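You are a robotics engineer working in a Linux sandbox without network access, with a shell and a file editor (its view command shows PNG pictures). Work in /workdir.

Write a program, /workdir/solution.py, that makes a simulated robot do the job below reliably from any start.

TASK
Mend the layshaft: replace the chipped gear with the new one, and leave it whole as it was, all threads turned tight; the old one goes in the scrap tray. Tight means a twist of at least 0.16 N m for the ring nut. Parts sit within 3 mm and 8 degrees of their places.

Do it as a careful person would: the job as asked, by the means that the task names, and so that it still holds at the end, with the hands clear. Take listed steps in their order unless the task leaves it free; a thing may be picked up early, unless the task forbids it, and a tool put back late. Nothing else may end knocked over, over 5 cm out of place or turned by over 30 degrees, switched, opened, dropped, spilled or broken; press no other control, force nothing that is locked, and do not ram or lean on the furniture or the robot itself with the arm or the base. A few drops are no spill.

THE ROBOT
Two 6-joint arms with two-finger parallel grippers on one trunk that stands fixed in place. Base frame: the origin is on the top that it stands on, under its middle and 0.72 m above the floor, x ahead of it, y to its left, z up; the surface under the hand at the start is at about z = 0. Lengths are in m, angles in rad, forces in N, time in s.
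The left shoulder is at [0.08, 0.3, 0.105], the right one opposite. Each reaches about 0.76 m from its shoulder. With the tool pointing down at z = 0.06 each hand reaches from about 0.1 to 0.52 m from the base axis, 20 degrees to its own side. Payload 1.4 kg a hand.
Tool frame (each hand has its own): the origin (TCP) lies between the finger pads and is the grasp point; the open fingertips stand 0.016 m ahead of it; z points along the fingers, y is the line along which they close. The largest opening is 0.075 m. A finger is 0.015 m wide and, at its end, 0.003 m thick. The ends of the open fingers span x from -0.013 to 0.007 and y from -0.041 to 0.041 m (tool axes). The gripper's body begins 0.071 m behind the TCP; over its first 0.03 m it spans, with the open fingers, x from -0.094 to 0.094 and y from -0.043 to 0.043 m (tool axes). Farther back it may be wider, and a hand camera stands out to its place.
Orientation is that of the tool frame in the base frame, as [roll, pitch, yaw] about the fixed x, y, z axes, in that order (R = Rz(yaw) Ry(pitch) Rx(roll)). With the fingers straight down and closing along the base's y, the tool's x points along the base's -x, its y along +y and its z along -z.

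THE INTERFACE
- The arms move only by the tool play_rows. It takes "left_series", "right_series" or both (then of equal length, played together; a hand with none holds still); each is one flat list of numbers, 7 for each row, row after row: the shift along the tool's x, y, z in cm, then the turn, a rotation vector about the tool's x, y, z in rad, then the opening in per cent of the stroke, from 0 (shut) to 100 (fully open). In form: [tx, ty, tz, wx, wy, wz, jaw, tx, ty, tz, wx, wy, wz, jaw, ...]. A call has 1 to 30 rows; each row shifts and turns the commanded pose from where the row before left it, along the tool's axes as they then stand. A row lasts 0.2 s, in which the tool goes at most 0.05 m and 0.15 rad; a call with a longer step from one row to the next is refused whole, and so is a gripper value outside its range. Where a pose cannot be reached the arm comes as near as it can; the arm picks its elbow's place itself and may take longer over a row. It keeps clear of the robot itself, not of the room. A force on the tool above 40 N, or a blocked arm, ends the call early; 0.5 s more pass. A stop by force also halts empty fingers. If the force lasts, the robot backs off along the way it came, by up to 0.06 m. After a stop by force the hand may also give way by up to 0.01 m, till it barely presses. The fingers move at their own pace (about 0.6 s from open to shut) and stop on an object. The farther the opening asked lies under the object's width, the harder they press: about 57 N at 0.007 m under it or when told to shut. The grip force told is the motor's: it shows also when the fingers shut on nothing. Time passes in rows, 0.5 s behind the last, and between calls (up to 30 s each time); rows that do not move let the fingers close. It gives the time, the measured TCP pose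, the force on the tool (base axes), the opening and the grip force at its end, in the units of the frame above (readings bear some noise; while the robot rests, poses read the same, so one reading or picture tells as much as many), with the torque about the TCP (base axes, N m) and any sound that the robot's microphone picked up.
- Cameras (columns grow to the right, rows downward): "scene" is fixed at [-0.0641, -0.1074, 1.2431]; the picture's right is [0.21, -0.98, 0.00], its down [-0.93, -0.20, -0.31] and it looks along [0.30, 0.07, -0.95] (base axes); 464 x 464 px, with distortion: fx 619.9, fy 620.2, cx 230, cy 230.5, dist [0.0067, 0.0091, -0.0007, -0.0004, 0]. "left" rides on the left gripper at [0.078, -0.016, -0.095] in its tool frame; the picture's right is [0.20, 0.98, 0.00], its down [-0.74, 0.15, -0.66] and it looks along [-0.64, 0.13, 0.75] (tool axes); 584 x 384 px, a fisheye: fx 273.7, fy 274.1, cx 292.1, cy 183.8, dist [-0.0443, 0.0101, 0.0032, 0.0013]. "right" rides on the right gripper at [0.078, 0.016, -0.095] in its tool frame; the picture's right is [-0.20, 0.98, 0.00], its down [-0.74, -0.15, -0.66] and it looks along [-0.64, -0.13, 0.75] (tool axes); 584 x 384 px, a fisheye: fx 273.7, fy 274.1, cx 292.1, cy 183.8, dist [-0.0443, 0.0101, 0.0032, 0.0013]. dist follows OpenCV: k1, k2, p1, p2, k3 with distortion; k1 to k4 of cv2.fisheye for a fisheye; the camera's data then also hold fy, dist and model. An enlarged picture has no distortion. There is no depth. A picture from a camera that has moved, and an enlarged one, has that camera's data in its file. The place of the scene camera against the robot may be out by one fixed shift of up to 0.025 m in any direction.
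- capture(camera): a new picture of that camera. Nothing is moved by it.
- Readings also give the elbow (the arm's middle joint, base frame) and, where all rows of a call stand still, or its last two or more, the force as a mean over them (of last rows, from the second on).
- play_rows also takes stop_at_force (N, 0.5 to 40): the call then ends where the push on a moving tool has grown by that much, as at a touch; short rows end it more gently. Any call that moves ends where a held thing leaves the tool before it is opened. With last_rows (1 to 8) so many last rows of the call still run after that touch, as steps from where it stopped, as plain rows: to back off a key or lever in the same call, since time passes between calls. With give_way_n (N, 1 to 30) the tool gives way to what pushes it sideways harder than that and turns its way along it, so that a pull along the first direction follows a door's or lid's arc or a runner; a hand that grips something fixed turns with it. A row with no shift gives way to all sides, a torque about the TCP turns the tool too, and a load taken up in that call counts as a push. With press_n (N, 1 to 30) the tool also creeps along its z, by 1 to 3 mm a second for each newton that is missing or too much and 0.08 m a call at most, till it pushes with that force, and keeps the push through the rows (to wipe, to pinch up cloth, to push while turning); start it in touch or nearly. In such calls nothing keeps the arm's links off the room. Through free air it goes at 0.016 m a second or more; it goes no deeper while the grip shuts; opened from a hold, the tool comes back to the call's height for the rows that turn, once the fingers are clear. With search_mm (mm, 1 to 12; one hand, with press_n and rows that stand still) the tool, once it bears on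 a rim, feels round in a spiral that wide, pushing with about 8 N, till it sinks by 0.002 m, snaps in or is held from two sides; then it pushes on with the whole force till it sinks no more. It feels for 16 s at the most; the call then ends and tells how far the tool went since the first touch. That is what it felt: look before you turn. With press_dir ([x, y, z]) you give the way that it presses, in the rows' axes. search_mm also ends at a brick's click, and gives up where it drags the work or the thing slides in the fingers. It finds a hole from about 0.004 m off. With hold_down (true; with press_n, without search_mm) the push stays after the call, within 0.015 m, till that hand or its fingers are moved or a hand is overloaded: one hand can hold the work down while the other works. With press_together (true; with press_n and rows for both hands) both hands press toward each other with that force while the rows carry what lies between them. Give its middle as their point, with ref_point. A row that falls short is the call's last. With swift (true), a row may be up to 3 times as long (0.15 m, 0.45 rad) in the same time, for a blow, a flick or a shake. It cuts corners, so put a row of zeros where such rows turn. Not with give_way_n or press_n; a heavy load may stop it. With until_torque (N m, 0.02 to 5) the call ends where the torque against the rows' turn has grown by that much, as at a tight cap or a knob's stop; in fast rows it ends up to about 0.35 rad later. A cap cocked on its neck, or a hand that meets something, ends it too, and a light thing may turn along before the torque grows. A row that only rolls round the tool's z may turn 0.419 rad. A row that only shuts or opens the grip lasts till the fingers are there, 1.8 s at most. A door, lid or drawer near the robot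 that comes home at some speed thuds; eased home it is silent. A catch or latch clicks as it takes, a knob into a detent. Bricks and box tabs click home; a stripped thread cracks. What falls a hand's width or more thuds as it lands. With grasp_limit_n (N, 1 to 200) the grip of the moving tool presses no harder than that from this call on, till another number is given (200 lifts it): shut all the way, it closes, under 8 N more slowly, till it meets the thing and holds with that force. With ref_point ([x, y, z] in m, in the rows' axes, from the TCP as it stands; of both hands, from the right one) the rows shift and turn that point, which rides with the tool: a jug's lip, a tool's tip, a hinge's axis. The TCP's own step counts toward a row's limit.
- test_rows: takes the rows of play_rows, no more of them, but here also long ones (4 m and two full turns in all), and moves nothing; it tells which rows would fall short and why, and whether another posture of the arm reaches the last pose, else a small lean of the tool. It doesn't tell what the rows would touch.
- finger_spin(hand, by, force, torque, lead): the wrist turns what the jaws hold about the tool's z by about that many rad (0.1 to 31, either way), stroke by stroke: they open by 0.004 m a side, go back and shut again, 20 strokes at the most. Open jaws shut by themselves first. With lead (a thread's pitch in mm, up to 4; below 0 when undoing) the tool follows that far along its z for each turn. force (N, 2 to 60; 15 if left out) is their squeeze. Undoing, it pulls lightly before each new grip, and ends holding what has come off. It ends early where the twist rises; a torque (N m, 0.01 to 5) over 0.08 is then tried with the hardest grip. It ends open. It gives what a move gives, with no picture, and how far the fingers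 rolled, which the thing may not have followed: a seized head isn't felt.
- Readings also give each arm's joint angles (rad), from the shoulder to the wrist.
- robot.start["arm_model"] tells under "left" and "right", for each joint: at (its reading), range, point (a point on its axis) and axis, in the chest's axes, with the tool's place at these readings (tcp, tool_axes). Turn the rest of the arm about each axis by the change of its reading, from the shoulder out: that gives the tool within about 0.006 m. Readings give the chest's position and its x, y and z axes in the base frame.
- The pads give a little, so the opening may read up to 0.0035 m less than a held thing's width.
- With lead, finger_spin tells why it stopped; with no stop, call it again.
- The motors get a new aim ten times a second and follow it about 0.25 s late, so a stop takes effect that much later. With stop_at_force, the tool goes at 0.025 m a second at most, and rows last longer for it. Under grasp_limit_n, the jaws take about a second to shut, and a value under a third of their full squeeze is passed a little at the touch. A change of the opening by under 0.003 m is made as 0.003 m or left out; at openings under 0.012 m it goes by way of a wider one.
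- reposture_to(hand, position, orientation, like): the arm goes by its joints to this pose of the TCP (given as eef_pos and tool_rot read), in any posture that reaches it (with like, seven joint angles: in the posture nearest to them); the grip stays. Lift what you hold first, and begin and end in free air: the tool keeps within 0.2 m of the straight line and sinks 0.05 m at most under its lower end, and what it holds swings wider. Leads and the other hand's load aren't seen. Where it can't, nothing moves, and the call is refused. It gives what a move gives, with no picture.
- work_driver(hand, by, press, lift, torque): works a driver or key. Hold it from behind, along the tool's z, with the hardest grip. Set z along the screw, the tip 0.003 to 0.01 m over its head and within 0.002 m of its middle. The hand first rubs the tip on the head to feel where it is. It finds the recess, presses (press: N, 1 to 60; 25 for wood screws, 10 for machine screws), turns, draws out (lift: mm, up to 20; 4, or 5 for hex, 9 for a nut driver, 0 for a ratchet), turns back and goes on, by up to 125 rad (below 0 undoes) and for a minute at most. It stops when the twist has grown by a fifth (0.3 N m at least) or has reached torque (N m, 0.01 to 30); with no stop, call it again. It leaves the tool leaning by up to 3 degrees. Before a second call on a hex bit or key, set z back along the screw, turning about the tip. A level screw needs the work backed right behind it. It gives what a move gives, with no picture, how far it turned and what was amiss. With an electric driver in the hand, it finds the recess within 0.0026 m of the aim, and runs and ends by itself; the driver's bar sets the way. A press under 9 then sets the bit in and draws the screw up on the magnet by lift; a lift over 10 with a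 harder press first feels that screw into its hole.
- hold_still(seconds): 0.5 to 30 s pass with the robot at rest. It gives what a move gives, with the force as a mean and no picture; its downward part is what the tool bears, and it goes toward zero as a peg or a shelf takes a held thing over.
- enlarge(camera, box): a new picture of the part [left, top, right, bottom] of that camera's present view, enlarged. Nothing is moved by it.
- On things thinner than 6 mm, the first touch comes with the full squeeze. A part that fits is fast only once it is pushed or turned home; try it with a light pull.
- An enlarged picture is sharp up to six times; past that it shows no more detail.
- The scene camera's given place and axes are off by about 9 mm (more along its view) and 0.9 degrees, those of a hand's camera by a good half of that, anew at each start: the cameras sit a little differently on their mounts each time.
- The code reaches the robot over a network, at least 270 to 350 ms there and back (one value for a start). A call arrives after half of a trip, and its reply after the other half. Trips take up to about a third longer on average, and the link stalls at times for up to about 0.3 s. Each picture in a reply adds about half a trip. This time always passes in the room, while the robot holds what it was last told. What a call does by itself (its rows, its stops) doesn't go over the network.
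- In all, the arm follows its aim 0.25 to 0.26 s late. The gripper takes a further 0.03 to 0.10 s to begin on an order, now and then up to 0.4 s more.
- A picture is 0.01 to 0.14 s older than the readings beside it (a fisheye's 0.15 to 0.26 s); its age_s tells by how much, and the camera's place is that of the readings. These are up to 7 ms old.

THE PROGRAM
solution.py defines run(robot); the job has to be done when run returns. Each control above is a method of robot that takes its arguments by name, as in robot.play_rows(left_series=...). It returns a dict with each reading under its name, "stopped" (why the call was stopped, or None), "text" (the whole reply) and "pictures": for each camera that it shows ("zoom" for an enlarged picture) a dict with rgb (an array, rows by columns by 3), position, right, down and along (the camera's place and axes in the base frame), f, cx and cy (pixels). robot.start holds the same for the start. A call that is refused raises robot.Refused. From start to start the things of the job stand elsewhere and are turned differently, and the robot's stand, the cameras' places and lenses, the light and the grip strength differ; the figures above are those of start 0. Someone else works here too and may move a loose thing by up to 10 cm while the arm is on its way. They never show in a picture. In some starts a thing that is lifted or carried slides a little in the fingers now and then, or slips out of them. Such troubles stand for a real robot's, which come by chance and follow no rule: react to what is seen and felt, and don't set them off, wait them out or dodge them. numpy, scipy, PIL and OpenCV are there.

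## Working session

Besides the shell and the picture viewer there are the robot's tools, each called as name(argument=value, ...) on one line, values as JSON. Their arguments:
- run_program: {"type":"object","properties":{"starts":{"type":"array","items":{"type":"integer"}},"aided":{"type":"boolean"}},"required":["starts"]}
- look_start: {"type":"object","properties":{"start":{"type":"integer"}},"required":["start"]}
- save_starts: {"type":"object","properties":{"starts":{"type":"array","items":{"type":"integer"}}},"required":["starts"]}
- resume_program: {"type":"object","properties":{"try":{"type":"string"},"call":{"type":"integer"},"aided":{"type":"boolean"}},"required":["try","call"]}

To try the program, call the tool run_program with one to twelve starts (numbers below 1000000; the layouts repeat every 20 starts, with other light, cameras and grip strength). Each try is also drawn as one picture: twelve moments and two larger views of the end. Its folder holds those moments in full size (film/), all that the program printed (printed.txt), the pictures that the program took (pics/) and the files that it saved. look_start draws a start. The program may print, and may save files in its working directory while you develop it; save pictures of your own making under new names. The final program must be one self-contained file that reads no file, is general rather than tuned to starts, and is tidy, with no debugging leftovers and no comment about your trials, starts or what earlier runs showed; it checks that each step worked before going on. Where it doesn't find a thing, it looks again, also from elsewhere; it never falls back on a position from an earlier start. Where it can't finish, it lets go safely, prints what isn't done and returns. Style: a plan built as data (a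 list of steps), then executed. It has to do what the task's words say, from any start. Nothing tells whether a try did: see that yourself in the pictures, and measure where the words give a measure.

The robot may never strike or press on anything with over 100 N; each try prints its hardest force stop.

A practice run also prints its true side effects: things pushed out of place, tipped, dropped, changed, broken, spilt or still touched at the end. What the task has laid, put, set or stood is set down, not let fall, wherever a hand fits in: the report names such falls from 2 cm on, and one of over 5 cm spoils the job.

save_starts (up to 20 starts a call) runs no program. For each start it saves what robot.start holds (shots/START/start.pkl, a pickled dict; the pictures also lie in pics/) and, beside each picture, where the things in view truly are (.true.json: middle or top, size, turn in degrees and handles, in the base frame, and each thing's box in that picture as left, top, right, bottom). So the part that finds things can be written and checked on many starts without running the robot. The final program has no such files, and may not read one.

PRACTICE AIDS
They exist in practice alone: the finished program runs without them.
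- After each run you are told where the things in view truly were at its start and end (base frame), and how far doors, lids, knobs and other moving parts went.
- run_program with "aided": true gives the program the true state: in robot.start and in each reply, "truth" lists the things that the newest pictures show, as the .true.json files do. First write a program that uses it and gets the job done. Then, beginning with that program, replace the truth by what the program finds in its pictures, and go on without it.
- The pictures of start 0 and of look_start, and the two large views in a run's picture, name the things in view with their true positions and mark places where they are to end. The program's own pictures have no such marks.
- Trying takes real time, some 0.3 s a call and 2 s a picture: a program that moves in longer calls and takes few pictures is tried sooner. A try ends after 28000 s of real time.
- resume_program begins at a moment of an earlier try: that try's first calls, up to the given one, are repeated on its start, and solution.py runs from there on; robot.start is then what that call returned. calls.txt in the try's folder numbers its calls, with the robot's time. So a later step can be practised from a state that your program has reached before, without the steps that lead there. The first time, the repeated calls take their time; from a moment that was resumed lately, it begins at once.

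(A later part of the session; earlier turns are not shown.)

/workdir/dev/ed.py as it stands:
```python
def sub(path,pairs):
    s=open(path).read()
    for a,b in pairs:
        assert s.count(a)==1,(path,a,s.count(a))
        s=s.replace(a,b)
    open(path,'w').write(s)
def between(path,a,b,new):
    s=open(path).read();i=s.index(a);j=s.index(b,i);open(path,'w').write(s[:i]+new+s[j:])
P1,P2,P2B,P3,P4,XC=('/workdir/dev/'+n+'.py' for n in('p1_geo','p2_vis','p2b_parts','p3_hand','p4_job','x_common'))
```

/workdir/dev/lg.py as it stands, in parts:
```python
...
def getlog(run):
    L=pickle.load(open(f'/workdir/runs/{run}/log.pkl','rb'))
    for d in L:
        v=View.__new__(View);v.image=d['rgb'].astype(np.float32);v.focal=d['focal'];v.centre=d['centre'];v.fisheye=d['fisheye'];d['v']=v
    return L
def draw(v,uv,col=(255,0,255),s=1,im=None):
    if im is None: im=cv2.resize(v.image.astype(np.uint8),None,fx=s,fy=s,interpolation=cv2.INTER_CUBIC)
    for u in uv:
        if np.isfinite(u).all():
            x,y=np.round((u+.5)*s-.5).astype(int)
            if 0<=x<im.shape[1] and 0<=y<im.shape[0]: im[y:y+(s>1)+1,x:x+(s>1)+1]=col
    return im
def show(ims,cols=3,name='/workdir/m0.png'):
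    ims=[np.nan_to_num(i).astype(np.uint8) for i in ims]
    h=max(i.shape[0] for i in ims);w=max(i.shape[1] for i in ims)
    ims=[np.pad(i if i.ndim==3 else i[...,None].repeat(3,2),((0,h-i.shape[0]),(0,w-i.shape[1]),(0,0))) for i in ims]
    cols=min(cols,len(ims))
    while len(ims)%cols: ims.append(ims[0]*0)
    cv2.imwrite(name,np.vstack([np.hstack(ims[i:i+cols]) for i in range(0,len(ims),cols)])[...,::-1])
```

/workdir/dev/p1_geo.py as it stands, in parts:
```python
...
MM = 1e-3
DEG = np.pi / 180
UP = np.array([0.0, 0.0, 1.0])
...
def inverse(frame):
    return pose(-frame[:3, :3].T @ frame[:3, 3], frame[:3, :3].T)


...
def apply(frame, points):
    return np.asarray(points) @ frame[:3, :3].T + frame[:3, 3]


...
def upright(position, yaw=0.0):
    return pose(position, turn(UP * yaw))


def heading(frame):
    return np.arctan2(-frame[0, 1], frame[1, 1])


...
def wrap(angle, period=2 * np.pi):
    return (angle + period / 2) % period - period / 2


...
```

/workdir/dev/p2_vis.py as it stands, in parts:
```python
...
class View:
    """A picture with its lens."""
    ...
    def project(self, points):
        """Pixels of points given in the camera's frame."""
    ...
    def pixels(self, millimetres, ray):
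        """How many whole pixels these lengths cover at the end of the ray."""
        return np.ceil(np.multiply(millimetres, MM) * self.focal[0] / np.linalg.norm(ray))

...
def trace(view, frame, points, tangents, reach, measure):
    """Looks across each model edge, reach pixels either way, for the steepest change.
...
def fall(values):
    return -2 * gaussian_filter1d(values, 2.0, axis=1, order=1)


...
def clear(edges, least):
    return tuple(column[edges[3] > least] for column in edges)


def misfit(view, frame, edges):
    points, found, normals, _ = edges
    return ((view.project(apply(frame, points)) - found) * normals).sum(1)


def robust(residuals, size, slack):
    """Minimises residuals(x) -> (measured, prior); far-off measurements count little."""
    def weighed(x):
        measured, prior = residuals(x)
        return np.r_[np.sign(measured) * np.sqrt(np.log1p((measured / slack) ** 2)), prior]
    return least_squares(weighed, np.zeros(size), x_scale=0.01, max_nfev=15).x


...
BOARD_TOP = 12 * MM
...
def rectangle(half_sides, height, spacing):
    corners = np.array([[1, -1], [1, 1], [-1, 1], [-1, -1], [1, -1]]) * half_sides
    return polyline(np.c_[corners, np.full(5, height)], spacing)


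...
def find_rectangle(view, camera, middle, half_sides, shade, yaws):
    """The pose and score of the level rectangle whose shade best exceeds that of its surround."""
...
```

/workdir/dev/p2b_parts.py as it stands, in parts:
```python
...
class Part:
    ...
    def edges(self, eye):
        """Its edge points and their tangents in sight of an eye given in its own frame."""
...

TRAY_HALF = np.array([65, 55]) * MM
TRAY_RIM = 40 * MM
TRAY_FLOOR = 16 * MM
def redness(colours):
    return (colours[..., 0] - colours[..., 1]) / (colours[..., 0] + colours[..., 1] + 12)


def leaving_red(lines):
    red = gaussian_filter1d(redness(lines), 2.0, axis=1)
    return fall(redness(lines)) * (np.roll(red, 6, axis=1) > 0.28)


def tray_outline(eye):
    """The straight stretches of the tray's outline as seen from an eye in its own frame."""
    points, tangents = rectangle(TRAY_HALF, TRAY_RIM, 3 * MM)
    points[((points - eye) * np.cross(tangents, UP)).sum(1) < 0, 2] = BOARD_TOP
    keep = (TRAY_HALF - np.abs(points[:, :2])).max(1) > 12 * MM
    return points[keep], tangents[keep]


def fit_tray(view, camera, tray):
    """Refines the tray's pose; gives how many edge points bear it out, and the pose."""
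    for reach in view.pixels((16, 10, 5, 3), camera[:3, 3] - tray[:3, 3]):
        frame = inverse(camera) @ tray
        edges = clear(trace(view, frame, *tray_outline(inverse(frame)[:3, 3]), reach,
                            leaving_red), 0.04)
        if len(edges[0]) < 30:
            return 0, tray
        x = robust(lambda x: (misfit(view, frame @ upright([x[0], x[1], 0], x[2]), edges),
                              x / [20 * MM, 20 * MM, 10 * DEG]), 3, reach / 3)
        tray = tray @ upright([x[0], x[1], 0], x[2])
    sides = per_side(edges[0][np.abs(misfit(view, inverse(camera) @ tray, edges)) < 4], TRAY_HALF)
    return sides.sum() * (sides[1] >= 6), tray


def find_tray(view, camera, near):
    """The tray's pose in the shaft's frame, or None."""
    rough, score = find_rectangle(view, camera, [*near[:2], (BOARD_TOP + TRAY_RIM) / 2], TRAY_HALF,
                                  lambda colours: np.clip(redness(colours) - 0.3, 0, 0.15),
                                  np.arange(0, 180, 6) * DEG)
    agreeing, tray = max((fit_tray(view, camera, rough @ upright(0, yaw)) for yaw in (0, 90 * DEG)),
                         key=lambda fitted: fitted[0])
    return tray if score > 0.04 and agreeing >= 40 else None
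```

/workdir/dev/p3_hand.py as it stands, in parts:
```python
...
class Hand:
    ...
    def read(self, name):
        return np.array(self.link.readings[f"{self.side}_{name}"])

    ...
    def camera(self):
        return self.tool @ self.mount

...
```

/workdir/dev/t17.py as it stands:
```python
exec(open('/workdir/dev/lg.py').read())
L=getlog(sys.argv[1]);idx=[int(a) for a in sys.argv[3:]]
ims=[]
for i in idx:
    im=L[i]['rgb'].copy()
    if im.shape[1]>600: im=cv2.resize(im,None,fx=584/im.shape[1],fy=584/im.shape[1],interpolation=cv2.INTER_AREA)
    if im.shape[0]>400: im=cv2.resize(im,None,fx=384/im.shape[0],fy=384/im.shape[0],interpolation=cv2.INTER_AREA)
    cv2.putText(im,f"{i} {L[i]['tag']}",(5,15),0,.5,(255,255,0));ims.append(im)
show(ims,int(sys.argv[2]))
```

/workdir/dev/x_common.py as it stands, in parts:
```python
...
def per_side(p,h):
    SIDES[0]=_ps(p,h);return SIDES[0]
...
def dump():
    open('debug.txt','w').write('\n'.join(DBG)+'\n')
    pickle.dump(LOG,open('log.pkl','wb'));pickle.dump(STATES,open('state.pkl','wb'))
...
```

View /workdir/m0.png

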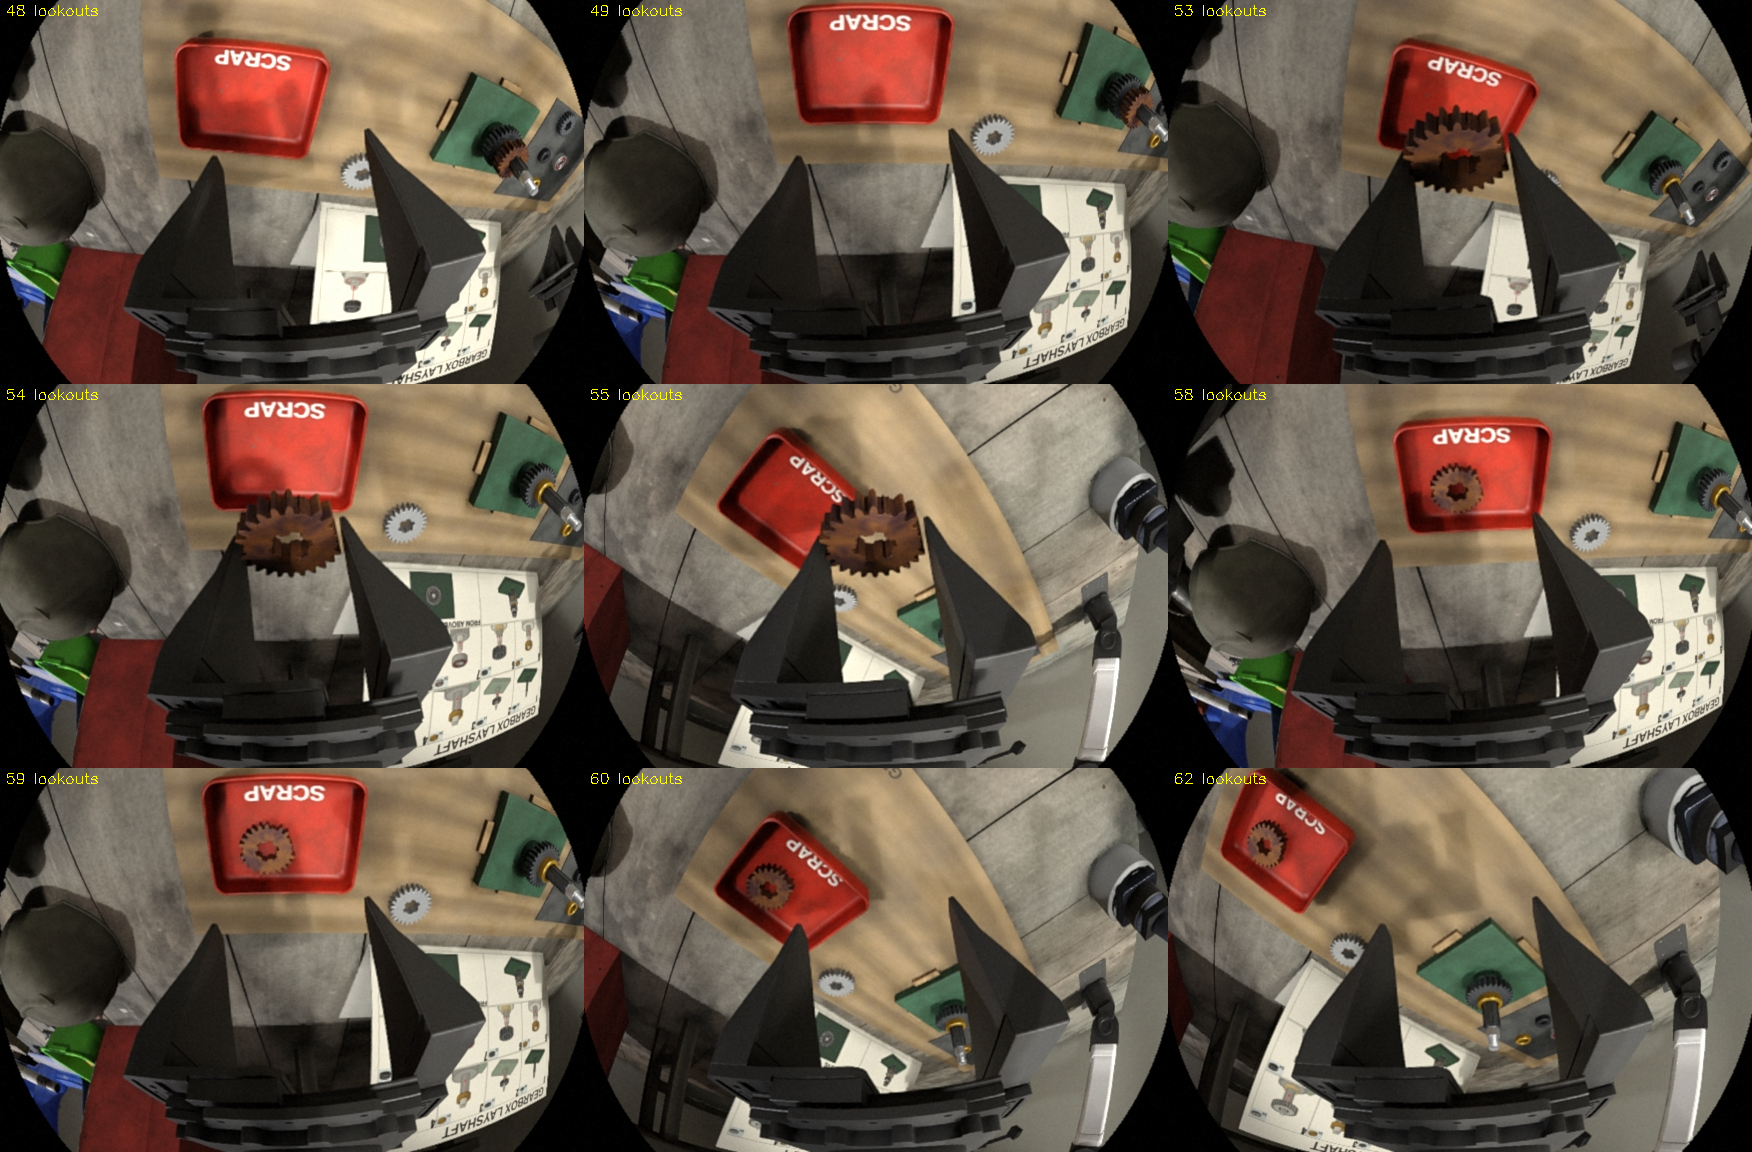

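```bash
cd /workdir; cat > dev/t24.py <<'E'
exec(open('/workdir/dev/lg.py').read())
L=getlog(sys.argv[1]);ims=[]
for i in map(int,sys.argv[2:]):
    d=L[i];v=d['v'];cam=d['cam']
    sh=[t for e in L for t in (e['truth'] or []) if t['name']=='splined shaft'][0]
    tt=[t for t in d['truth'] if t['name']=='scrap tray'][0]
    print(tt)
    tray=upright(np.r_[np.array(tt['centre'][:2])-sh['centre'][:2],0],tt['yaw']*DEG)
    near=tray[:3,3]
    rough, score = find_rectangle(v, cam, [*near[:2], (BOARD_TOP + TRAY_RIM) / 2], TRAY_HALF,lambda colours: np.clip(redness(colours) - 0.3, 0, 0.15),np.arange(0, 180, 6) * DEG)
    print(i,'rough',rough[:2,3]*1e3,heading(rough)/DEG,score,[(a,t[:2,3]*1e3,heading(t)/DEG) for a,t in (fit_tray(v,cam,rough@upright(0,y)) for y in (0,90*DEG))])
    f=inverse(cam)@tray
    p,t=tray_outline(inverse(f)[:3,3])
    im=draw(v,v.project(apply(f,p)),(0,255,255),2)
    e=clear(trace(v,f,p,t,12,leaving_red),0.04)
    im=draw(v,e[1],(0,255,0),2,im)
    ims.append(im[:420,200:900])
show(ims,2)
E
python3 dev/t24.py 022_start17 48 49 58 60
```

```text
{'name': 'scrap tray', 'top': [0.34, -0.24, 0.016], 'size': [0.116, 0.096], 'yaw': -90.0}Traceback (most recent call last):
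  File "/workdir/dev/t24.py", line 8, in <module>
    tray=upright(np.r_[np.array(tt['centre'][:2])-sh['centre'][:2],0],tt['yaw']*DEG)
                                ~~^^^^^^^^^^
KeyError: 'centre'
```

View /workdir/m0.png

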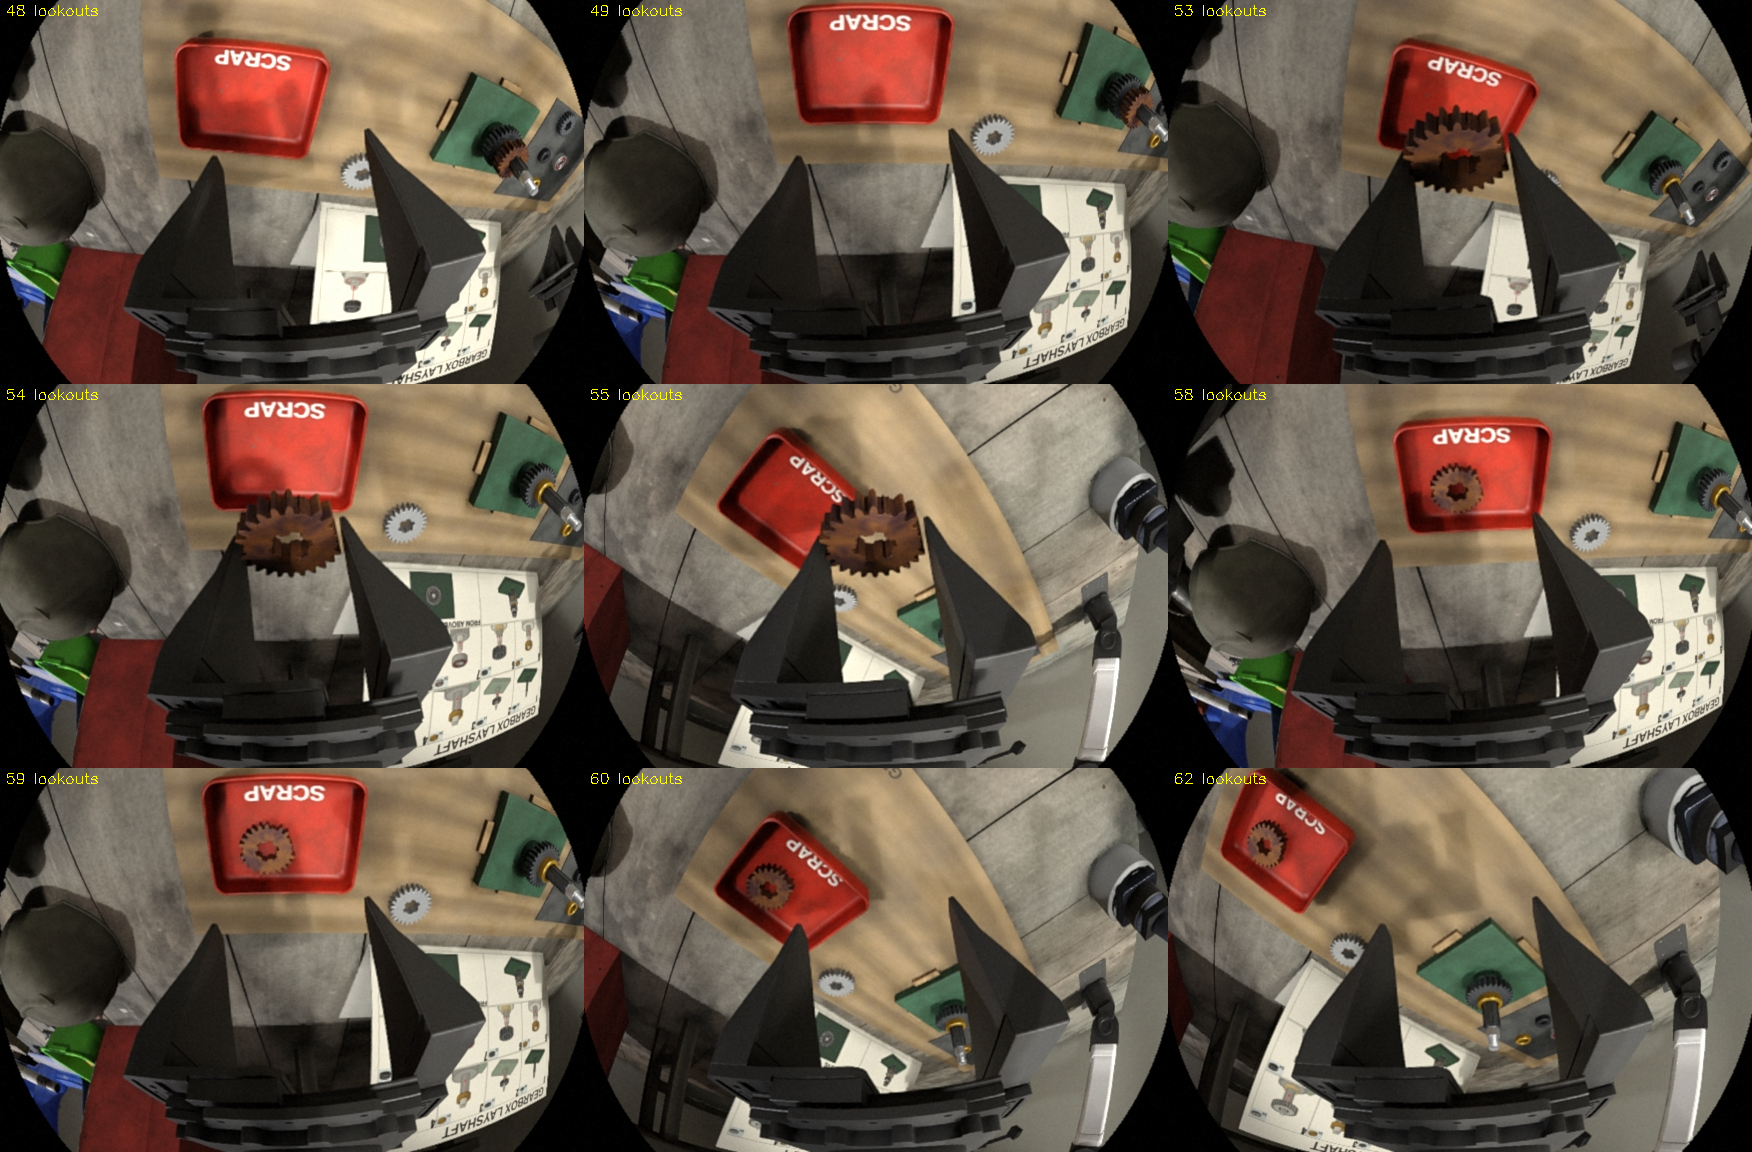

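```bash
cd /workdir; sed -i "s/if t\['name'\]=='scrap tray'\]\[0\]/if t['name']=='scrap tray' and 'centre' in t][0]/" dev/t24.py; python3 dev/t24.py 022_start17 48 49 58 60
```

```text
{'name': 'scrap tray', 'centre': [0.34, -0.24, 0.026], 'size': [0.13, 0.11, 0.028], 'yaw': -90.0, 'tilt': 0, 'foot_top_z': [0.012, 0.04]}
48 rough [  28. -294.] 90.0 0.11704813 [(np.int64(0), array([  21.68, -295.03]), np.float64(90.14260449172586)), (np.int64(0), array([  31.81, -300.21]), np.float64(-179.16585027015577))]
{'name': 'scrap tray', 'centre': [0.34, -0.24, 0.026], 'size': [0.13, 0.11, 0.028], 'yaw': -90.0, 'tilt': 0, 'foot_top_z': [0.012, 0.04]}
49 rough [  24. -294.] 90.0 0.1166751 [(np.int64(72), array([  16.92, -292.11]), np.float64(84.70833259671898)), (np.int64(0), array([  36.42, -298.92]), np.float64(-179.34211991140063))]
{'name': 'scrap tray', 'centre': [0.341, -0.242, 0.026], 'size': [0.13, 0.11, 0.028], 'yaw': -90.0, 'tilt': 0, 'foot_top_z': [0.012, 0.04]}
58 rough [  25. -296.] 90.0 0.10880265 [(np.int64(0), array([  22.65, -291.5 ]), np.float64(91.25729658298323)), (np.int64(0), array([  32.85, -301.27]), np.float64(-178.53362289767657))]
{'name': 'scrap tray', 'centre': [0.341, -0.242, 0.026], 'size': [0.13, 0.11, 0.028], 'yaw': -90.0, 'tilt': 0, 'foot_top_z': [0.012, 0.04]}
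60 rough [  29. -292.] 90.0 0.09960326 [(np.int64(0), array([  23.39, -294.36]), np.float64(90.80721796935252)), (np.int64(0), array([  33.5 , -304.02]), np.float64(-178.96272397223103))]
```

View /workdir/m0.png

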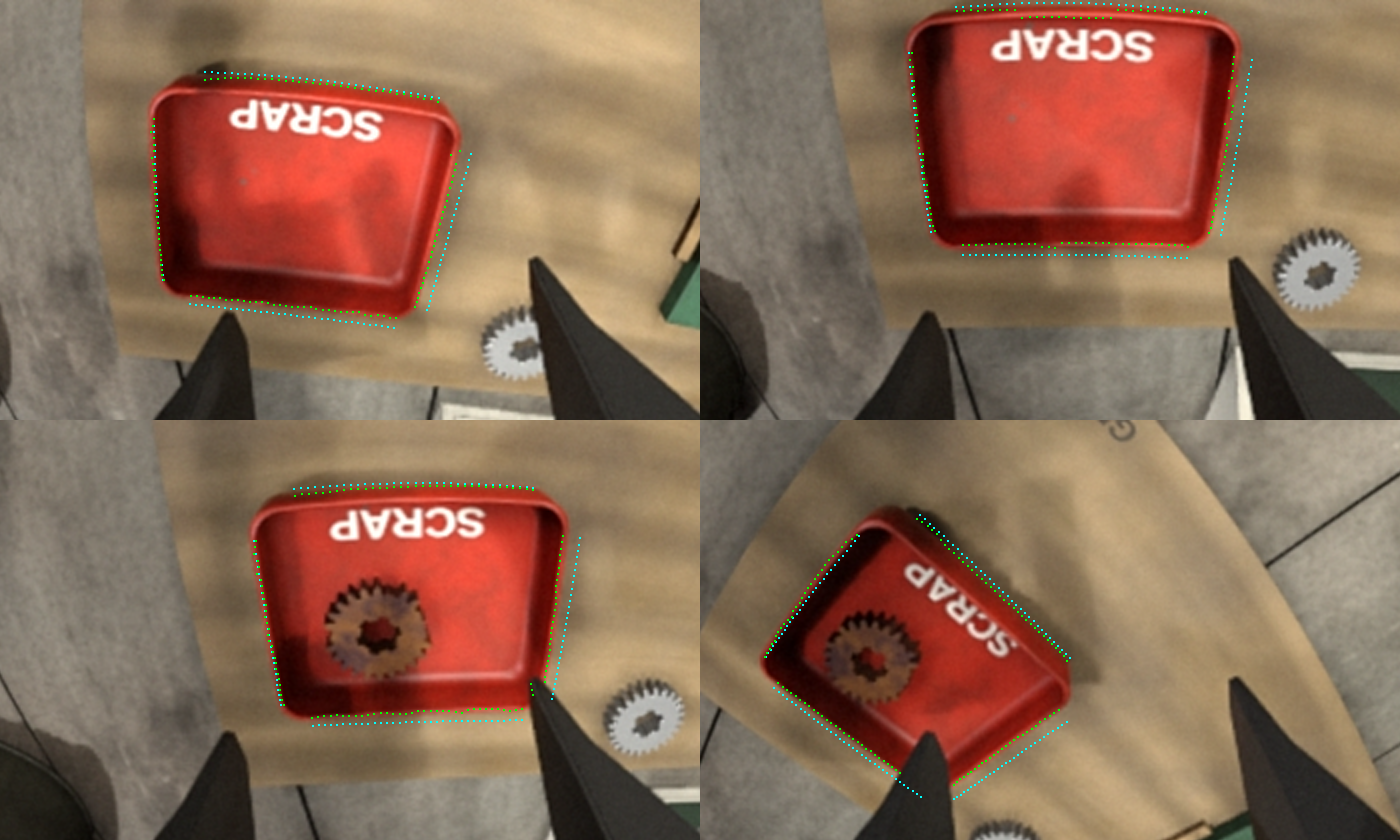

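```bash
cd /workdir; cat > dev/t25.py <<'E'
exec(open('/workdir/dev/lg.py').read())
for run in sorted(glob.glob('/workdir/runs/022_*'))+sorted(glob.glob('/workdir/runs/020_*')):
    run=run.split('/')[-1]
    try: L=getlog(run)
    except Exception as e: continue
    sh=[t for e in L for t in (e['truth'] or []) if t['name']=='splined shaft']
    if not sh: continue
    sh=sh[0]
    for i,d in enumerate(L):
        if d['tag']!='lookouts': continue
        tt=[t for t in d['truth'] or [] if t['name']=='scrap tray' and 'centre' in t]
        if not tt or d['side']!='right': continue
        tt=tt[0];v=d['v'];cam=d['cam']
        tray=upright(np.r_[np.array(tt['centre'][:2])-sh['centre'][:2],0],tt['yaw']*DEG)
        X=np.zeros(5)
        for reach in (12,8,4):
            f=inverse(cam)@tray@upright([X[0],X[1],0],X[2])
            p,t=tray_outline(inverse(f)[:3,3])
            sc=lambda X:np.r_[1+X[3:]/TRAY_HALF,1]
            e=clear(trace(v,f,p*sc(X),t,reach,leaving_red),0.04)
            if len(e[0])<30: break
            p0=e[0]/sc(X)
            res=lambda x:misfit(v,inverse(cam)@tray@upright([X[0]+x[0],X[1]+x[1],0],X[2]+x[2]),(p0*sc(X+x),*e[1:]))
            x=robust(lambda x:(res(x),(X+x)/[.02,.02,.2,.01,.01]),5,reach/4);r=res(x);X=X+x
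        else: print(run,i,X*[1e3,1e3,1/DEG,1e3,1e3],len(r),(abs(r)<1).sum(),'camz %.0f'%(cam[2,3]*1e3))
E
python3 dev/t25.py
```

```text
022_start10 48 [ 0.58 -3.96  0.26 -1.77 -3.17] 128 119 camz 246
022_start10 52 [ 0.7  -5.37  0.53 -2.18 -3.96] 95 89 camz 246
022_start10 55 [ 1.46 -5.02  0.81 -2.14 -3.49] 128 123 camz 250
022_start10 56 [ 1.37 -1.77  0.32 -2.23 -2.54] 116 112 camz 243
022_start11 48 [ 1.07 -1.47  0.35 -1.69 -3.05] 128 123 camz 248
022_start11 52 [ 2.61 -1.88  0.47 -2.03 -3.22] 102 94 camz 244
022_start11 55 [ 3.03 -1.82  1.22 -2.08 -3.44] 128 123 camz 246
022_start11 56 [ 3.78  0.92  0.03 -2.31 -2.3 ] 120 109 camz 244
022_start12 48 [ 0.38 -2.16  0.11 -1.5  -2.64] 128 118 camz 244
022_start12 52 [-0.67 -5.34  0.59 -1.85 -3.67] 98 88 camz 245
022_start12 55 [ 0.23 -4.78  1.06 -2.07 -3.41] 128 112 camz 245
022_start12 56 [ 1.16 -0.51  0.08 -2.3  -2.29] 117 113 camz 243
022_start16 48 [ 1.91  2.7   0.35 -0.79 -2.46] 128 122 camz 237
022_start16 52 [ 1.27  2.36  0.24 -1.   -2.98] 99 93 camz 239
022_start16 55 [ 1.74  3.03  0.5  -1.23 -2.34] 128 117 camz 240
022_start16 56 [ 1.37  1.77 -0.21 -2.25 -2.22] 113 110 camz 235
022_start17 48 [ 2.71 -2.    0.33 -2.31 -3.67] 128 118 camz 246
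022_start17 49 [ 2.14 -2.06  0.73 -2.91 -4.17] 128 101 camz 245
022_start17 53 [ 3.38 -2.21  1.03 -2.6  -4.14] 97 79 camz 246
022_start17 54 [ 2.39 -1.72  0.34 -2.41 -3.6 ] 105 95 camz 247
022_start17 55 [ 2.08 -0.58  0.76  0.72 -3.86] 92 81 camz 246
022_start17 58 [ 3.04 -2.18  1.31 -3.47 -3.89] 126 122 camz 245
022_start17 59 [ 1.36 -2.37  0.38 -2.69 -3.31] 128 122 camz 248
022_start17 60 [ 5.16 -1.54  0.68 -2.72 -3.93] 122 114 camz 246
022_start17 61 [ 1.56 -2.75  0.37 -2.37 -0.71] 77 75 camz 245
022_start17 62 [ 2.84  0.08 -0.1  -1.22 -3.27] 128 114 camz 247
022_start17 63 [ 3.73  0.19  0.02 -2.67 -2.59] 99 97 camz 245
022_start18 48 [-0.06 -2.27  0.24 -1.88 -3.15] 128 120 camz 241
022_start18 52 [ 0.58 -3.07  0.4  -2.43 -3.62] 103 97 camz 240
022_start18 55 [ 1.13 -2.43  0.7  -3.03 -3.29] 128 117 camz 244
022_start18 56 [-0.24  0.2   0.19 -2.36 -4.67] 128 117 camz 241
022_start18 57 [ 4.04 -3.01  0.29 -2.57 -4.09] 119 104 camz 241
022_start18 58 [ 1.05 -2.33  0.29 -2.24 -0.26] 72 71 camz 240
022_start18 59 [ 3.2   0.36 -0.3  -2.4  -2.31] 101 99 camz 245
022_start21 48 [ 2.18  3.49 -1.35 -3.8  -3.32] 76 51 camz 244
022_start21 52 [ 4.56  1.21 -0.04 -1.87 -0.84] 96 60 camz 244
022_start21 55 [ 3.99  0.44  0.32 -1.76 -1.49] 119 75 camz 244
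022_start21 56 [ 1.67  0.5  -0.19 -1.85 -3.21] 80 55 camz 244
022_start4 52 [ 0.48 -0.93  0.17 -2.11 -3.54] 128 122 camz 245
022_start4 53 [-0.72  0.88  0.52 -3.08 -5.44] 122 97 camz 244
022_start4 54 [ 4.45 -1.55  0.49 -3.59 -4.32] 120 116 camz 245
022_start4 55 [ 1.08 -2.59  0.22 -2.3  -0.9 ] 78 77 camz 246
022_start4 59 [-0.04 -4.81  0.24 -3.07 -4.75] 100 91 camz 245
022_start4 60 [-0.02 -2.67  0.05 -2.85 -3.91] 102 95 camz 244
022_start4 61 [ 0.92 -3.6   0.9   0.46 -4.77] 89 81 camz 246
022_start4 62 [-0.33 -2.76  0.41 -2.56 -1.12] 77 77 camz 244
022_start4 63 [ 1.71 -1.15  0.27 -1.97 -3.91] 128 117 camz 248
022_start4 66 [ 0.44 -2.73  0.7  -3.67 -4.09] 128 122 camz 247
022_start4 67 [-1.05 -2.81  0.54 -3.06 -3.51] 128 111 camz 244
022_start4 68 [ 4.95 -3.25  0.34 -3.87 -4.7 ] 119 113 camz 245
022_start4 69 [ 0.22 -3.06  0.31 -2.56 -0.98] 79 79 camz 245
022_start4 70 [ 1.33 -0.93  0.46 -2.15 -3.91] 128 115 camz 245
022_start4 71 [ 1.75 -0.34  0.18 -2.94 -2.94] 108 105 camz 244
022_start7 48 [-2.89  1.25  0.64 -1.62 -3.65] 128 128 camz 243
022_start7 52 [-2.07  4.77  0.75 -1.38 -6.95] 101 87 camz 243
022_start7 56 [-2.41 -0.03  1.15 -2.28 -2.86] 128 123 camz 244
022_start7 57 [-1.5  -1.18  0.53 -1.83 -2.59] 128 128 camz 244
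020_start1 48 [ 0.69  2.26 -0.33 -0.51  0.41] 47 33 camz 246
020_start1 50 [ 2.6   1.54  0.6  -0.75 -0.14] 86 60 camz 245
020_start1 54 [ 1.91  4.77  0.07 -1.9  -4.43] 92 81 camz 246
020_start1 56 [ 1.98  3.67  0.55 -1.94 -4.67] 92 84 camz 247
020_start1 57 [-0.4   1.27 -0.38 -1.69  0.31] 57 40 camz 246
020_start15 48 [ 4.28 -4.06 -0.26 -4.27 -2.04] 128 122 camz 252
020_start15 52 [ 4.87 -3.9  -0.49 -1.09 -1.67] 84 75 camz 254
020_start15 55 [-0.01 -3.06 -0.48 -6.04 -1.48] 110 105 camz 252
020_start15 56 [ 2.32  0.66 -1.35 -2.56 -2.95] 128 115 camz 253
020_start19 48 [-3.74 -4.29 -0.25 -1.99 -1.08] 93 93 camz 246
020_start19 53 [-2.84 -2.03 -0.08 -2.52 -3.89] 113 110 camz 250
020_start19 57 [-4.56 -2.83  0.02 -2.31 -3.79] 106 101 camz 248
020_start19 58 [-3.1  -2.56 -0.   -2.28 -0.02] 66 49 camz 248
020_start19 61 [-3.71 -1.64  0.24 -2.32 -3.85] 107 105 camz 249
020_start19 62 [-3.18 -1.87 -0.12 -2.07 -0.28] 68 49 camz 246
020_start19 63 [-0.23 -3.62 -0.07 -3.41 -0.83] 85 72 camz 247
020_start2 50 [ 0.13 -0.84 -0.16 -1.58 -5.42] 110 99 camz 251
020_start2 54 [-0.67 -4.67  0.69 -2.32 -3.66] 128 120 camz 252
020_start2 55 [ 1.39 -5.9  -0.03 -2.49 -1.44] 78 68 camz 252
020_start2 56 [ 1.39 -9.02  0.42 -3.26 -5.49] 96 92 camz 249
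020_start2 57 [-1.37 -3.34 -0.52 -1.58 -1.01] 77 66 camz 252
020_start2 60 [-0.38 -6.4   0.39 -2.46 -3.67] 128 118 camz 251
020_start2 61 [ 0.69 -5.18 -0.04 -2.08 -1.26] 77 70 camz 251
020_start2 62 [ 1.54 -2.45  0.09 -2.74 -0.7 ] 81 80 camz 252
020_start4 50 [-0.51 -2.85 -0.32 -1.65 -0.71] 93 92 camz 248
020_start4 54 [-1.09  1.83  0.34 -2.05 -6.44] 94 77 camz 249
020_start4 57 [ 0.51  2.15  0.2  -2.16 -6.34] 111 103 camz 248
020_start4 58 [ 0.27 -2.27  0.29 -3.48 -0.74] 68 55 camz 249
020_start4 59 [-1.47 -2.39  0.01 -1.31 -0.69] 67 66 camz 249
020_start4 60 [ 1.48  0.12 -0.01 -2.82 -2.36] 72 63 camz 249
020_start6 48 [ 1.38  4.05 -0.38 -1.39 -5.51] 94 92 camz 253
020_start6 52 [ 1.14  1.63  0.71 -1.88 -3.97] 95 78 camz 251
020_start6 55 [ 1.7   0.82  0.33 -2.11 -3.1 ] 128 122 camz 254
020_start6 56 [ 2.86 -0.09  0.41 -2.87 -1.34] 71 62 camz 253
020_start9 40 [ 2.19 -1.95  0.34 -0.55 -0.49] 31 30 camz 240
020_start9 64 [ 1.76 -3.46 -0.31 -1.35 -0.79] 93 91 camz 247
020_start9 68 [ 1.17 -5.71  0.67 -1.88 -0.57] 93 78 camz 246
020_start9 71 [ 0.55  0.18  0.7  -1.92 -5.88] 114 110 camz 244
020_start9 72 [ 2.25  1.99  0.31 -2.45 -3.35] 73 63 camz 247
020_start9 120 [ 1.51 -1.94  0.76 -0.37 -0.49] 31 31 camz 238
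020_start9 124 [ 2.43 -1.76 -1.44 -1.1   0.53] 51 50 camz 246
020_start9 141 [ 0.67 -3.31 -0.13 -1.39 -0.68] 62 55 camz 247
020_start9 146 [ 1.39 -0.06  0.13 -0.93 -3.19] 127 119 camz 245
020_start9 164 [ 2.82 -3.38  0.42 -3.71 -0.89] 66 49 camz 245
020_start9 170 [ 3.7  -6.52  1.02 -2.98 -4.7 ] 121 107 camz 245
020_start9 191 [ 0.79 -1.42  0.69 -0.19 -0.36] 30 30 camz 241
020_start9 196 [ 2.85 -0.31 -1.29 -0.72 -0.18] 52 51 camz 244
020_start9 212 [ 2.18 -2.07  0.47 -0.54 -0.52] 31 30 camz 239
020_start9 217 [ 3.01  0.38 -1.1  -0.66 -0.81] 52 50 camz 244
020_start9 234 [-0.04 -3.09 -0.39 -1.2  -0.66] 64 55 camz 246
020_start9 240 [ 1.37 -0.21 -0.02 -0.91 -3.14] 128 120 camz 248
020_start9 258 [ 2.79 -4.98  0.32 -3.69  0.53] 67 52 camz 245
020_start9 264 [ 4.   -5.83  1.08 -2.74 -4.71] 120 116 camz 245
020_start9 286 [ 2.04 -1.34  0.47 -0.51 -0.34] 31 30 camz 240
020_start9 292 [ 2.34 -0.86 -1.21 -0.7   0.17] 50 49 camz 243
020_start9 307 [ 1.94 -1.75  0.46 -0.48 -0.44] 33 32 camz 238
020_start9 313 [ 2.91 -1.52 -1.5  -1.03  0.38] 48 48 camz 245
```

```bash
cd /workdir; cat > dev/t26.py <<'E'
exec(open('/workdir/dev/lg.py').read())
S=[]
for run in sorted(glob.glob('/workdir/runs/022_*'))+sorted(glob.glob('/workdir/runs/020_*')):
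    run=run.split('/')[-1]
    try: L=getlog(run)
    except Exception as e: continue
    sh=[t for e in L for t in (e['truth'] or []) if t['name']=='splined shaft']
    if not sh: continue
    sh=sh[0]
    for i,d in enumerate(L):
        if d['tag']!='lookouts': continue
        tt=[t for t in d['truth'] or [] if t['name']=='scrap tray' and 'centre' in t]
        if not tt: continue
        tt=tt[0];v=d['v'];cam=d['cam']
        tray=upright(np.r_[np.array(tt['centre'][:2])-sh['centre'][:2],0],tt['yaw']*DEG)
        S.append((run,i,d['rgb'],v.focal,v.centre,v.fisheye,cam,tray))
pickle.dump(S,open('/workdir/dev/trays.pkl','wb'));print(len(S))
E
python3 dev/t26.py
cat > dev/t27.py <<'E'
exec(open('/workdir/dev/lg.py').read())
S=pickle.load(open('/workdir/dev/trays.pkl','rb'))
out=[]
for run,i,rgb,fo,ce,fi,cam,tray in S:
    v=View.__new__(View);v.image=rgb.astype(np.float32);v.focal,v.centre,v.fisheye=fo,ce,fi
    f=inverse(cam)@tray;eye=inverse(f)[:3,3]
    p,t=rectangle(TRAY_HALF,TRAY_RIM,3*MM);k=(TRAY_HALF-np.abs(p[:,:2])).max(1)>12*MM;p,t=p[k],t[k]
    o=np.cross(t,UP);sl=np.arctan2(((p-eye)*o).sum(1),eye[2]-TRAY_RIM)
    e=trace(v,f,p,t,12,leaving_red)
    m=misfit(v,f,e);m1=misfit(v,f,(p+o*MM,*e[1:]));off=-m/(m1-m)
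    side=np.argmax(np.c_[o[:,:2],-o[:,:2]],1);ok=e[3]>.04
    r=[(np.median(sl[side==s])/DEG,np.median(off[(side==s)&ok])) if ((side==s)&ok).sum()>15 else None for s in range(4)]
    for a,b in((0,2),(1,3)):
        if r[a] and r[b]: out.append((a,min(r[a][0],r[b][0]),r[a][1]+r[b][1]))
out=np.array(out)
for a in (0,1):
  for lo in range(-50,30,5):
    k=(out[:,0]==a)&(out[:,1]>=lo)&(out[:,1]<lo+5)
    if k.sum(): print(a,lo,k.sum(),np.percentile(out[k,2],[10,50,90]))
E
python3 dev/t27.py
```

```text
171
0 -25 1 [3.56 3.56 3.56]
0 -20 4 [-0.34  1.02  1.77]
0 -15 6 [-1.81  0.15  0.33]
0 -10 9 [-1.17 -0.69 -0.36]
0 -5 6 [-4.9  -3.04 -2.44]
0 0 7 [-7.76 -5.9  -2.52]
0 5 10 [-5.93 -3.88 -1.91]
0 10 20 [-5.12 -4.08 -2.69]
0 15 25 [-6.11 -4.43 -3.45]
1 -35 6 [-17.    -6.7    4.26]
1 -30 16 [-17.61   2.61   7.7 ]
1 -25 4 [0.5  2.78 3.75]
1 -20 17 [-0.49  1.75  4.02]
1 -15 17 [-7.01 -2.97 -0.54]
1 -10 5 [-6.49 -4.97 -3.26]
1 -5 4 [-5.28 -5.04 -2.21]
1 0 8 [-4.69 -4.28 -3.47]
1 5 3 [-4.14 -3.54 -3.14]
```

```bash
cd /workdir; python3 - <<'E'
exec(open('/workdir/dev/ed.py').read())
sub(P2B,[("TRAY_HALF = np.array([65, 55]) * MM\n","TRAY_HALF = np.array([63, 53]) * MM\nTRAY_TAPER = 3.5 * MM\n"),
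("""    points, tangents = rectangle(TRAY_HALF, TRAY_RIM, 3 * MM)
    points[((points - eye) * np.cross(tangents, UP)).sum(1) < 0, 2] = BOARD_TOP
    keep = (TRAY_HALF - np.abs(points[:, :2])).max(1) > 12 * MM
    return points[keep], tangents[keep]
""","""    rim, tangents = rectangle(TRAY_HALF, TRAY_RIM, 3 * MM)
    outward = np.cross(tangents, UP)
    foot = rim - outward * TRAY_TAPER - UP * (TRAY_RIM - BOARD_TOP)
    wall_in_sight = (np.cross(tangents, rim - foot) * (eye - rim)).sum(1, keepdims=True) > 0
    keep = (TRAY_HALF - np.abs(rim[:, :2])).max(1) > 12 * MM
    return np.where(wall_in_sight, foot, rim)[keep], tangents[keep]
"""),
("""    for reach in view.pixels((16, 10, 5, 3), camera[:3, 3] - tray[:3, 3]):""","""    for reach in view.pixels((16, 10, 5, 4), camera[:3, 3] - tray[:3, 3]):"""),
("""        x = robust(lambda x: (misfit(view, frame @ upright([x[0], x[1], 0], x[2]), edges),
                              x / [20 * MM, 20 * MM, 10 * DEG]), 3, reach / 3)
        tray = tray @ upright([x[0], x[1], 0], x[2])
    sides = per_side(edges[0][np.abs(misfit(view, inverse(camera) @ tray, edges)) < 4], TRAY_HALF)
    return sides.sum() * (sides[1] >= 6), tray
""","""        x = robust(lambda x: (misfit(view, frame @ upright([x[0], x[1], 0], x[2]), edges),
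                              x / [20 * MM, 20 * MM, 10 * DEG]), 3, reach / 2)
        tray = tray @ upright([x[0], x[1], 0], x[2])
    agreeing = np.abs(misfit(view, inverse(camera) @ tray, edges)) < reach * 0.7
    sides = per_side(edges[0][agreeing], TRAY_HALF - TRAY_TAPER)
    return sides.sum() * (sides[1] >= 10), tray
""")])
E
cat > dev/t28.py <<'E'
exec(open('/workdir/dev/lg.py').read())
S=pickle.load(open('/workdir/dev/trays.pkl','rb'))
_f=fit_tray;A=[]
def fit_tray(*a):
    r=_f(*a);A.append(int(r[0]));return r
n=0;errs=[]
for run,i,rgb,fo,ce,fi,cam,tray in S:
    v=View.__new__(View);v.image=rgb.astype(np.float32);v.focal,v.centre,v.fisheye=fo,ce,fi
    A.clear();t=find_tray(v,cam,tray[:3,3]+[.03,.04,0])
    e=None if t is None else np.r_[(t-tray)[:2,3]*1e3,wrap(heading(t)-heading(tray),np.pi)/DEG]
    dist=np.linalg.norm((cam-tray)[:2,3])*1e3
    if e is None or np.abs(e).max()>7 or min(A)>0: print(run,i,A,e,'dist %.0f'%dist)
    if e is not None: errs.append((max(A),*e))
print(len(errs),len(S),np.percentile(np.abs(errs),[0,10,50,90,100],axis=0))
E
python3 dev/t28.py
```

```text
022_start11 78 [0, 0] None dist 556
022_start11 110 [0, 0] None dist 389
022_start12 52 [93, 0] [-7.16  0.66  0.65] dist 124
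022_start12 82 [0, 0] None dist 563
022_start17 62 [68, 0] [23.74 -2.99 -0.71] dist 183
022_start4 94 [0, 0] None dist 564
022_start4 119 [90, 95] [-2.37  7.83 -0.62] dist 508
020_start1 48 [0, 0] None dist 26
020_start1 49 [0, 0] None dist 53
020_start1 57 [0, 0] None dist 27
020_start15 52 [76, 0] [-8.44  3.23 -0.96] dist 97
020_start2 56 [91, 0] [-9.47 -1.93  0.38] dist 182
020_start2 60 [122, 0] [-8.15  0.39  0.38] dist 111
020_start2 102 [94, 89] [-3.53 15.55 -0.48] dist 506
020_start4 33 [87, 0] [ 8.88 25.31 89.65] dist 508
020_start4 73 [0, 0] None dist 539
020_start4 75 [87, 95] [-0.34  9.16 -0.12] dist 520
020_start4 76 [0, 0] None dist 596
020_start4 83 [0, 0] None dist 491
020_start4 87 [84, 95] [-3.33  8.13  0.06] dist 521
020_start4 93 [0, 0] None dist 446
020_start4 95 [0, 0] None dist 587
020_start4 102 [0, 0] None dist 595
020_start4 105 [82, 67] [-3.59  7.46 -1.63] dist 495
020_start4 109 [0, 0] None dist 493
020_start4 113 [85, 95] [-2.22  6.58 -0.43] dist 519
020_start4 120 [0, 0] None dist 445
020_start4 122 [0, 0] None dist 588
020_start4 129 [0, 0] None dist 596
020_start4 132 [89, 68] [ 0.86  6.67 -1.1 ] dist 495
020_start4 136 [0, 0] None dist 490
020_start4 140 [71, 95] [-2.53  7.4   0.17] dist 520
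020_start4 146 [0, 0] None dist 443
020_start4 149 [95, 83] [-2.61  6.24 -0.35] dist 484
020_start4 153 [0, 0] None dist 490
020_start4 157 [84, 112] [-2.93  7.53 -0.37] dist 518
020_start4 163 [0, 0] None dist 444
020_start9 40 [0, 0] None dist 166
020_start9 115 [0, 0] None dist 190
020_start9 120 [0, 0] None dist 165
020_start9 124 [0, 0] None dist 219
020_start9 135 [0, 0] None dist 451
020_start9 152 [0, 0] None dist 495
020_start9 157 [85, 94] [-6.14 11.28 -0.1 ] dist 531
020_start9 170 [116, 0] [-7.76 -3.76  0.79] dist 173
020_start9 174 [0, 0] None dist 589
020_start9 180 [0, 0] None dist 599
020_start9 187 [0, 0] None dist 190
020_start9 191 [0, 0] None dist 166
020_start9 196 [0, 0] None dist 221
020_start9 212 [0, 0] None dist 165
020_start9 217 [0, 0] None dist 220
020_start9 227 [0, 0] None dist 450
020_start9 246 [0, 0] None dist 495
020_start9 252 [83, 94] [-6.17 13.82 -0.16] dist 532
020_start9 264 [114, 0] [-7.06 -3.86  0.7 ] dist 171
020_start9 270 [0, 0] None dist 590
020_start9 275 [0, 0] None dist 599
020_start9 286 [0, 0] None dist 165
020_start9 292 [0, 0] None dist 221
020_start9 307 [0, 0] None dist 164
020_start9 313 [0, 0] None dist 220
129 171 [[ 61.     0.     0.02   0.  ]
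 [ 72.6    0.49   0.39   0.06]
 [ 97.     2.61   1.73   0.41]
 [122.     6.17   5.27   1.14]
 [122.    23.74  25.31  89.65]]
```

```bash
cd /workdir; python3 - <<'E'
exec(open('/workdir/dev/ed.py').read())
sub(P2B,[("""    red = gaussian_filter1d(redness(lines), 2.0, axis=1)
    return fall(redness(lines)) * (np.roll(red, 6, axis=1) > 0.28)
""","""    red_ahead = np.maximum.accumulate(np.nan_to_num(redness(lines))[:, ::-1], axis=1)[:, ::-1]
    return fall(red_ahead) * (np.roll(red_ahead, 6, axis=1) > 0.28)
"""),
("""    return tray if score > 0.04 and agreeing >= 40 else None""","""    close = np.linalg.norm((tray - camera)[:2, 3]) < 0.3
    return tray if close and score > 0.04 and agreeing >= 65 else None""")])
E
sed -i 's/if e is None or np.abs(e).max()>7 or min(A)>0/if dist<300 and (e is None or np.abs(e).max()>7 or min(A)>0)/' dev/t28.py; python3 dev/t28.py
```

```text
022_start12 52 [91, 0] [-7.21  0.68  0.65] dist 124
022_start17 61 [0, 0] None dist 117
022_start4 55 [0, 0] None dist 118
022_start4 62 [0, 0] None dist 119
022_start4 69 [0, 0] None dist 121
020_start1 48 [0, 0] None dist 26
020_start1 49 [0, 0] None dist 53
020_start1 50 [73, 0] [28.34 -0.49  4.52] dist 73
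020_start1 57 [0, 0] None dist 27
020_start15 52 [85, 62] [ 0.08  3.9  -0.27] dist 97
020_start19 63 [0, 0] None dist 166
020_start2 55 [68, 0] [31.07 -2.43 -4.23] dist 76
020_start2 56 [90, 0] [-9.47 -1.93  0.37] dist 182
020_start2 57 [0, 0] None dist 84
020_start2 60 [122, 0] [-8.15  0.41  0.36] dist 111
020_start6 56 [40, 0] None dist 153
020_start9 40 [0, 0] None dist 166
020_start9 115 [0, 0] None dist 190
020_start9 120 [0, 0] None dist 165
020_start9 124 [0, 0] None dist 219
020_start9 141 [62, 0] None dist 79
020_start9 164 [64, 0] None dist 58
020_start9 170 [114, 0] [-7.77 -3.75  0.8 ] dist 173
020_start9 187 [0, 0] None dist 190
020_start9 191 [0, 0] None dist 166
020_start9 196 [0, 0] None dist 221
020_start9 212 [0, 0] None dist 165
020_start9 217 [0, 0] None dist 220
020_start9 234 [63, 0] None dist 79
020_start9 258 [64, 0] None dist 59
020_start9 264 [114, 0] [-7.06 -3.86  0.7 ] dist 171
020_start9 286 [0, 0] None dist 165
020_start9 292 [0, 0] None dist 221
020_start9 307 [0, 0] None dist 164
020_start9 313 [0, 0] None dist 220
90 171 [[ 65.     0.     0.02   0.  ]
 [ 73.9    0.52   0.3    0.09]
 [113.     3.08   1.35   0.45]
 [122.     6.68   3.87   1.13]
 [122.    31.07   5.05   4.52]]
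```

```bash
cd /workdir; python3 - <<'E'
exec(open('/workdir/dev/ed.py').read())
sub(P2B,[("np.maximum.accumulate(np.nan_to_num(redness(lines))[:, ::-1], axis=1)","np.maximum.accumulate(redness(lines)[:, ::-1], axis=1)")])
E
python3 dev/t28.py | grep -v "start9"; python3 dev/t17.py 020_start2 2 55 57
```

```text
022_start12 52 [91, 0] [-7.21  0.68  0.65] dist 124
022_start17 54 [67, 0] [-13.06  -2.68   0.83] dist 86
022_start4 60 [60, 0] None dist 83
020_start1 48 [0, 0] None dist 26
020_start1 49 [0, 0] None dist 53
020_start1 57 [0, 0] None dist 27
020_start15 52 [77, 0] [-8.53  3.24 -0.96] dist 97
020_start19 58 [0, 0] None dist 53
020_start2 56 [90, 0] [-9.47 -1.93  0.37] dist 182
020_start2 60 [122, 0] [-8.15  0.41  0.37] dist 111
95 171 [[ 65.     0.     0.04   0.  ]
 [ 73.4    0.56   0.43   0.07]
 [ 91.     3.     1.46   0.45]
 [122.     6.58   3.75   1.1 ]
 [122.    13.06   5.05   1.36]]
```

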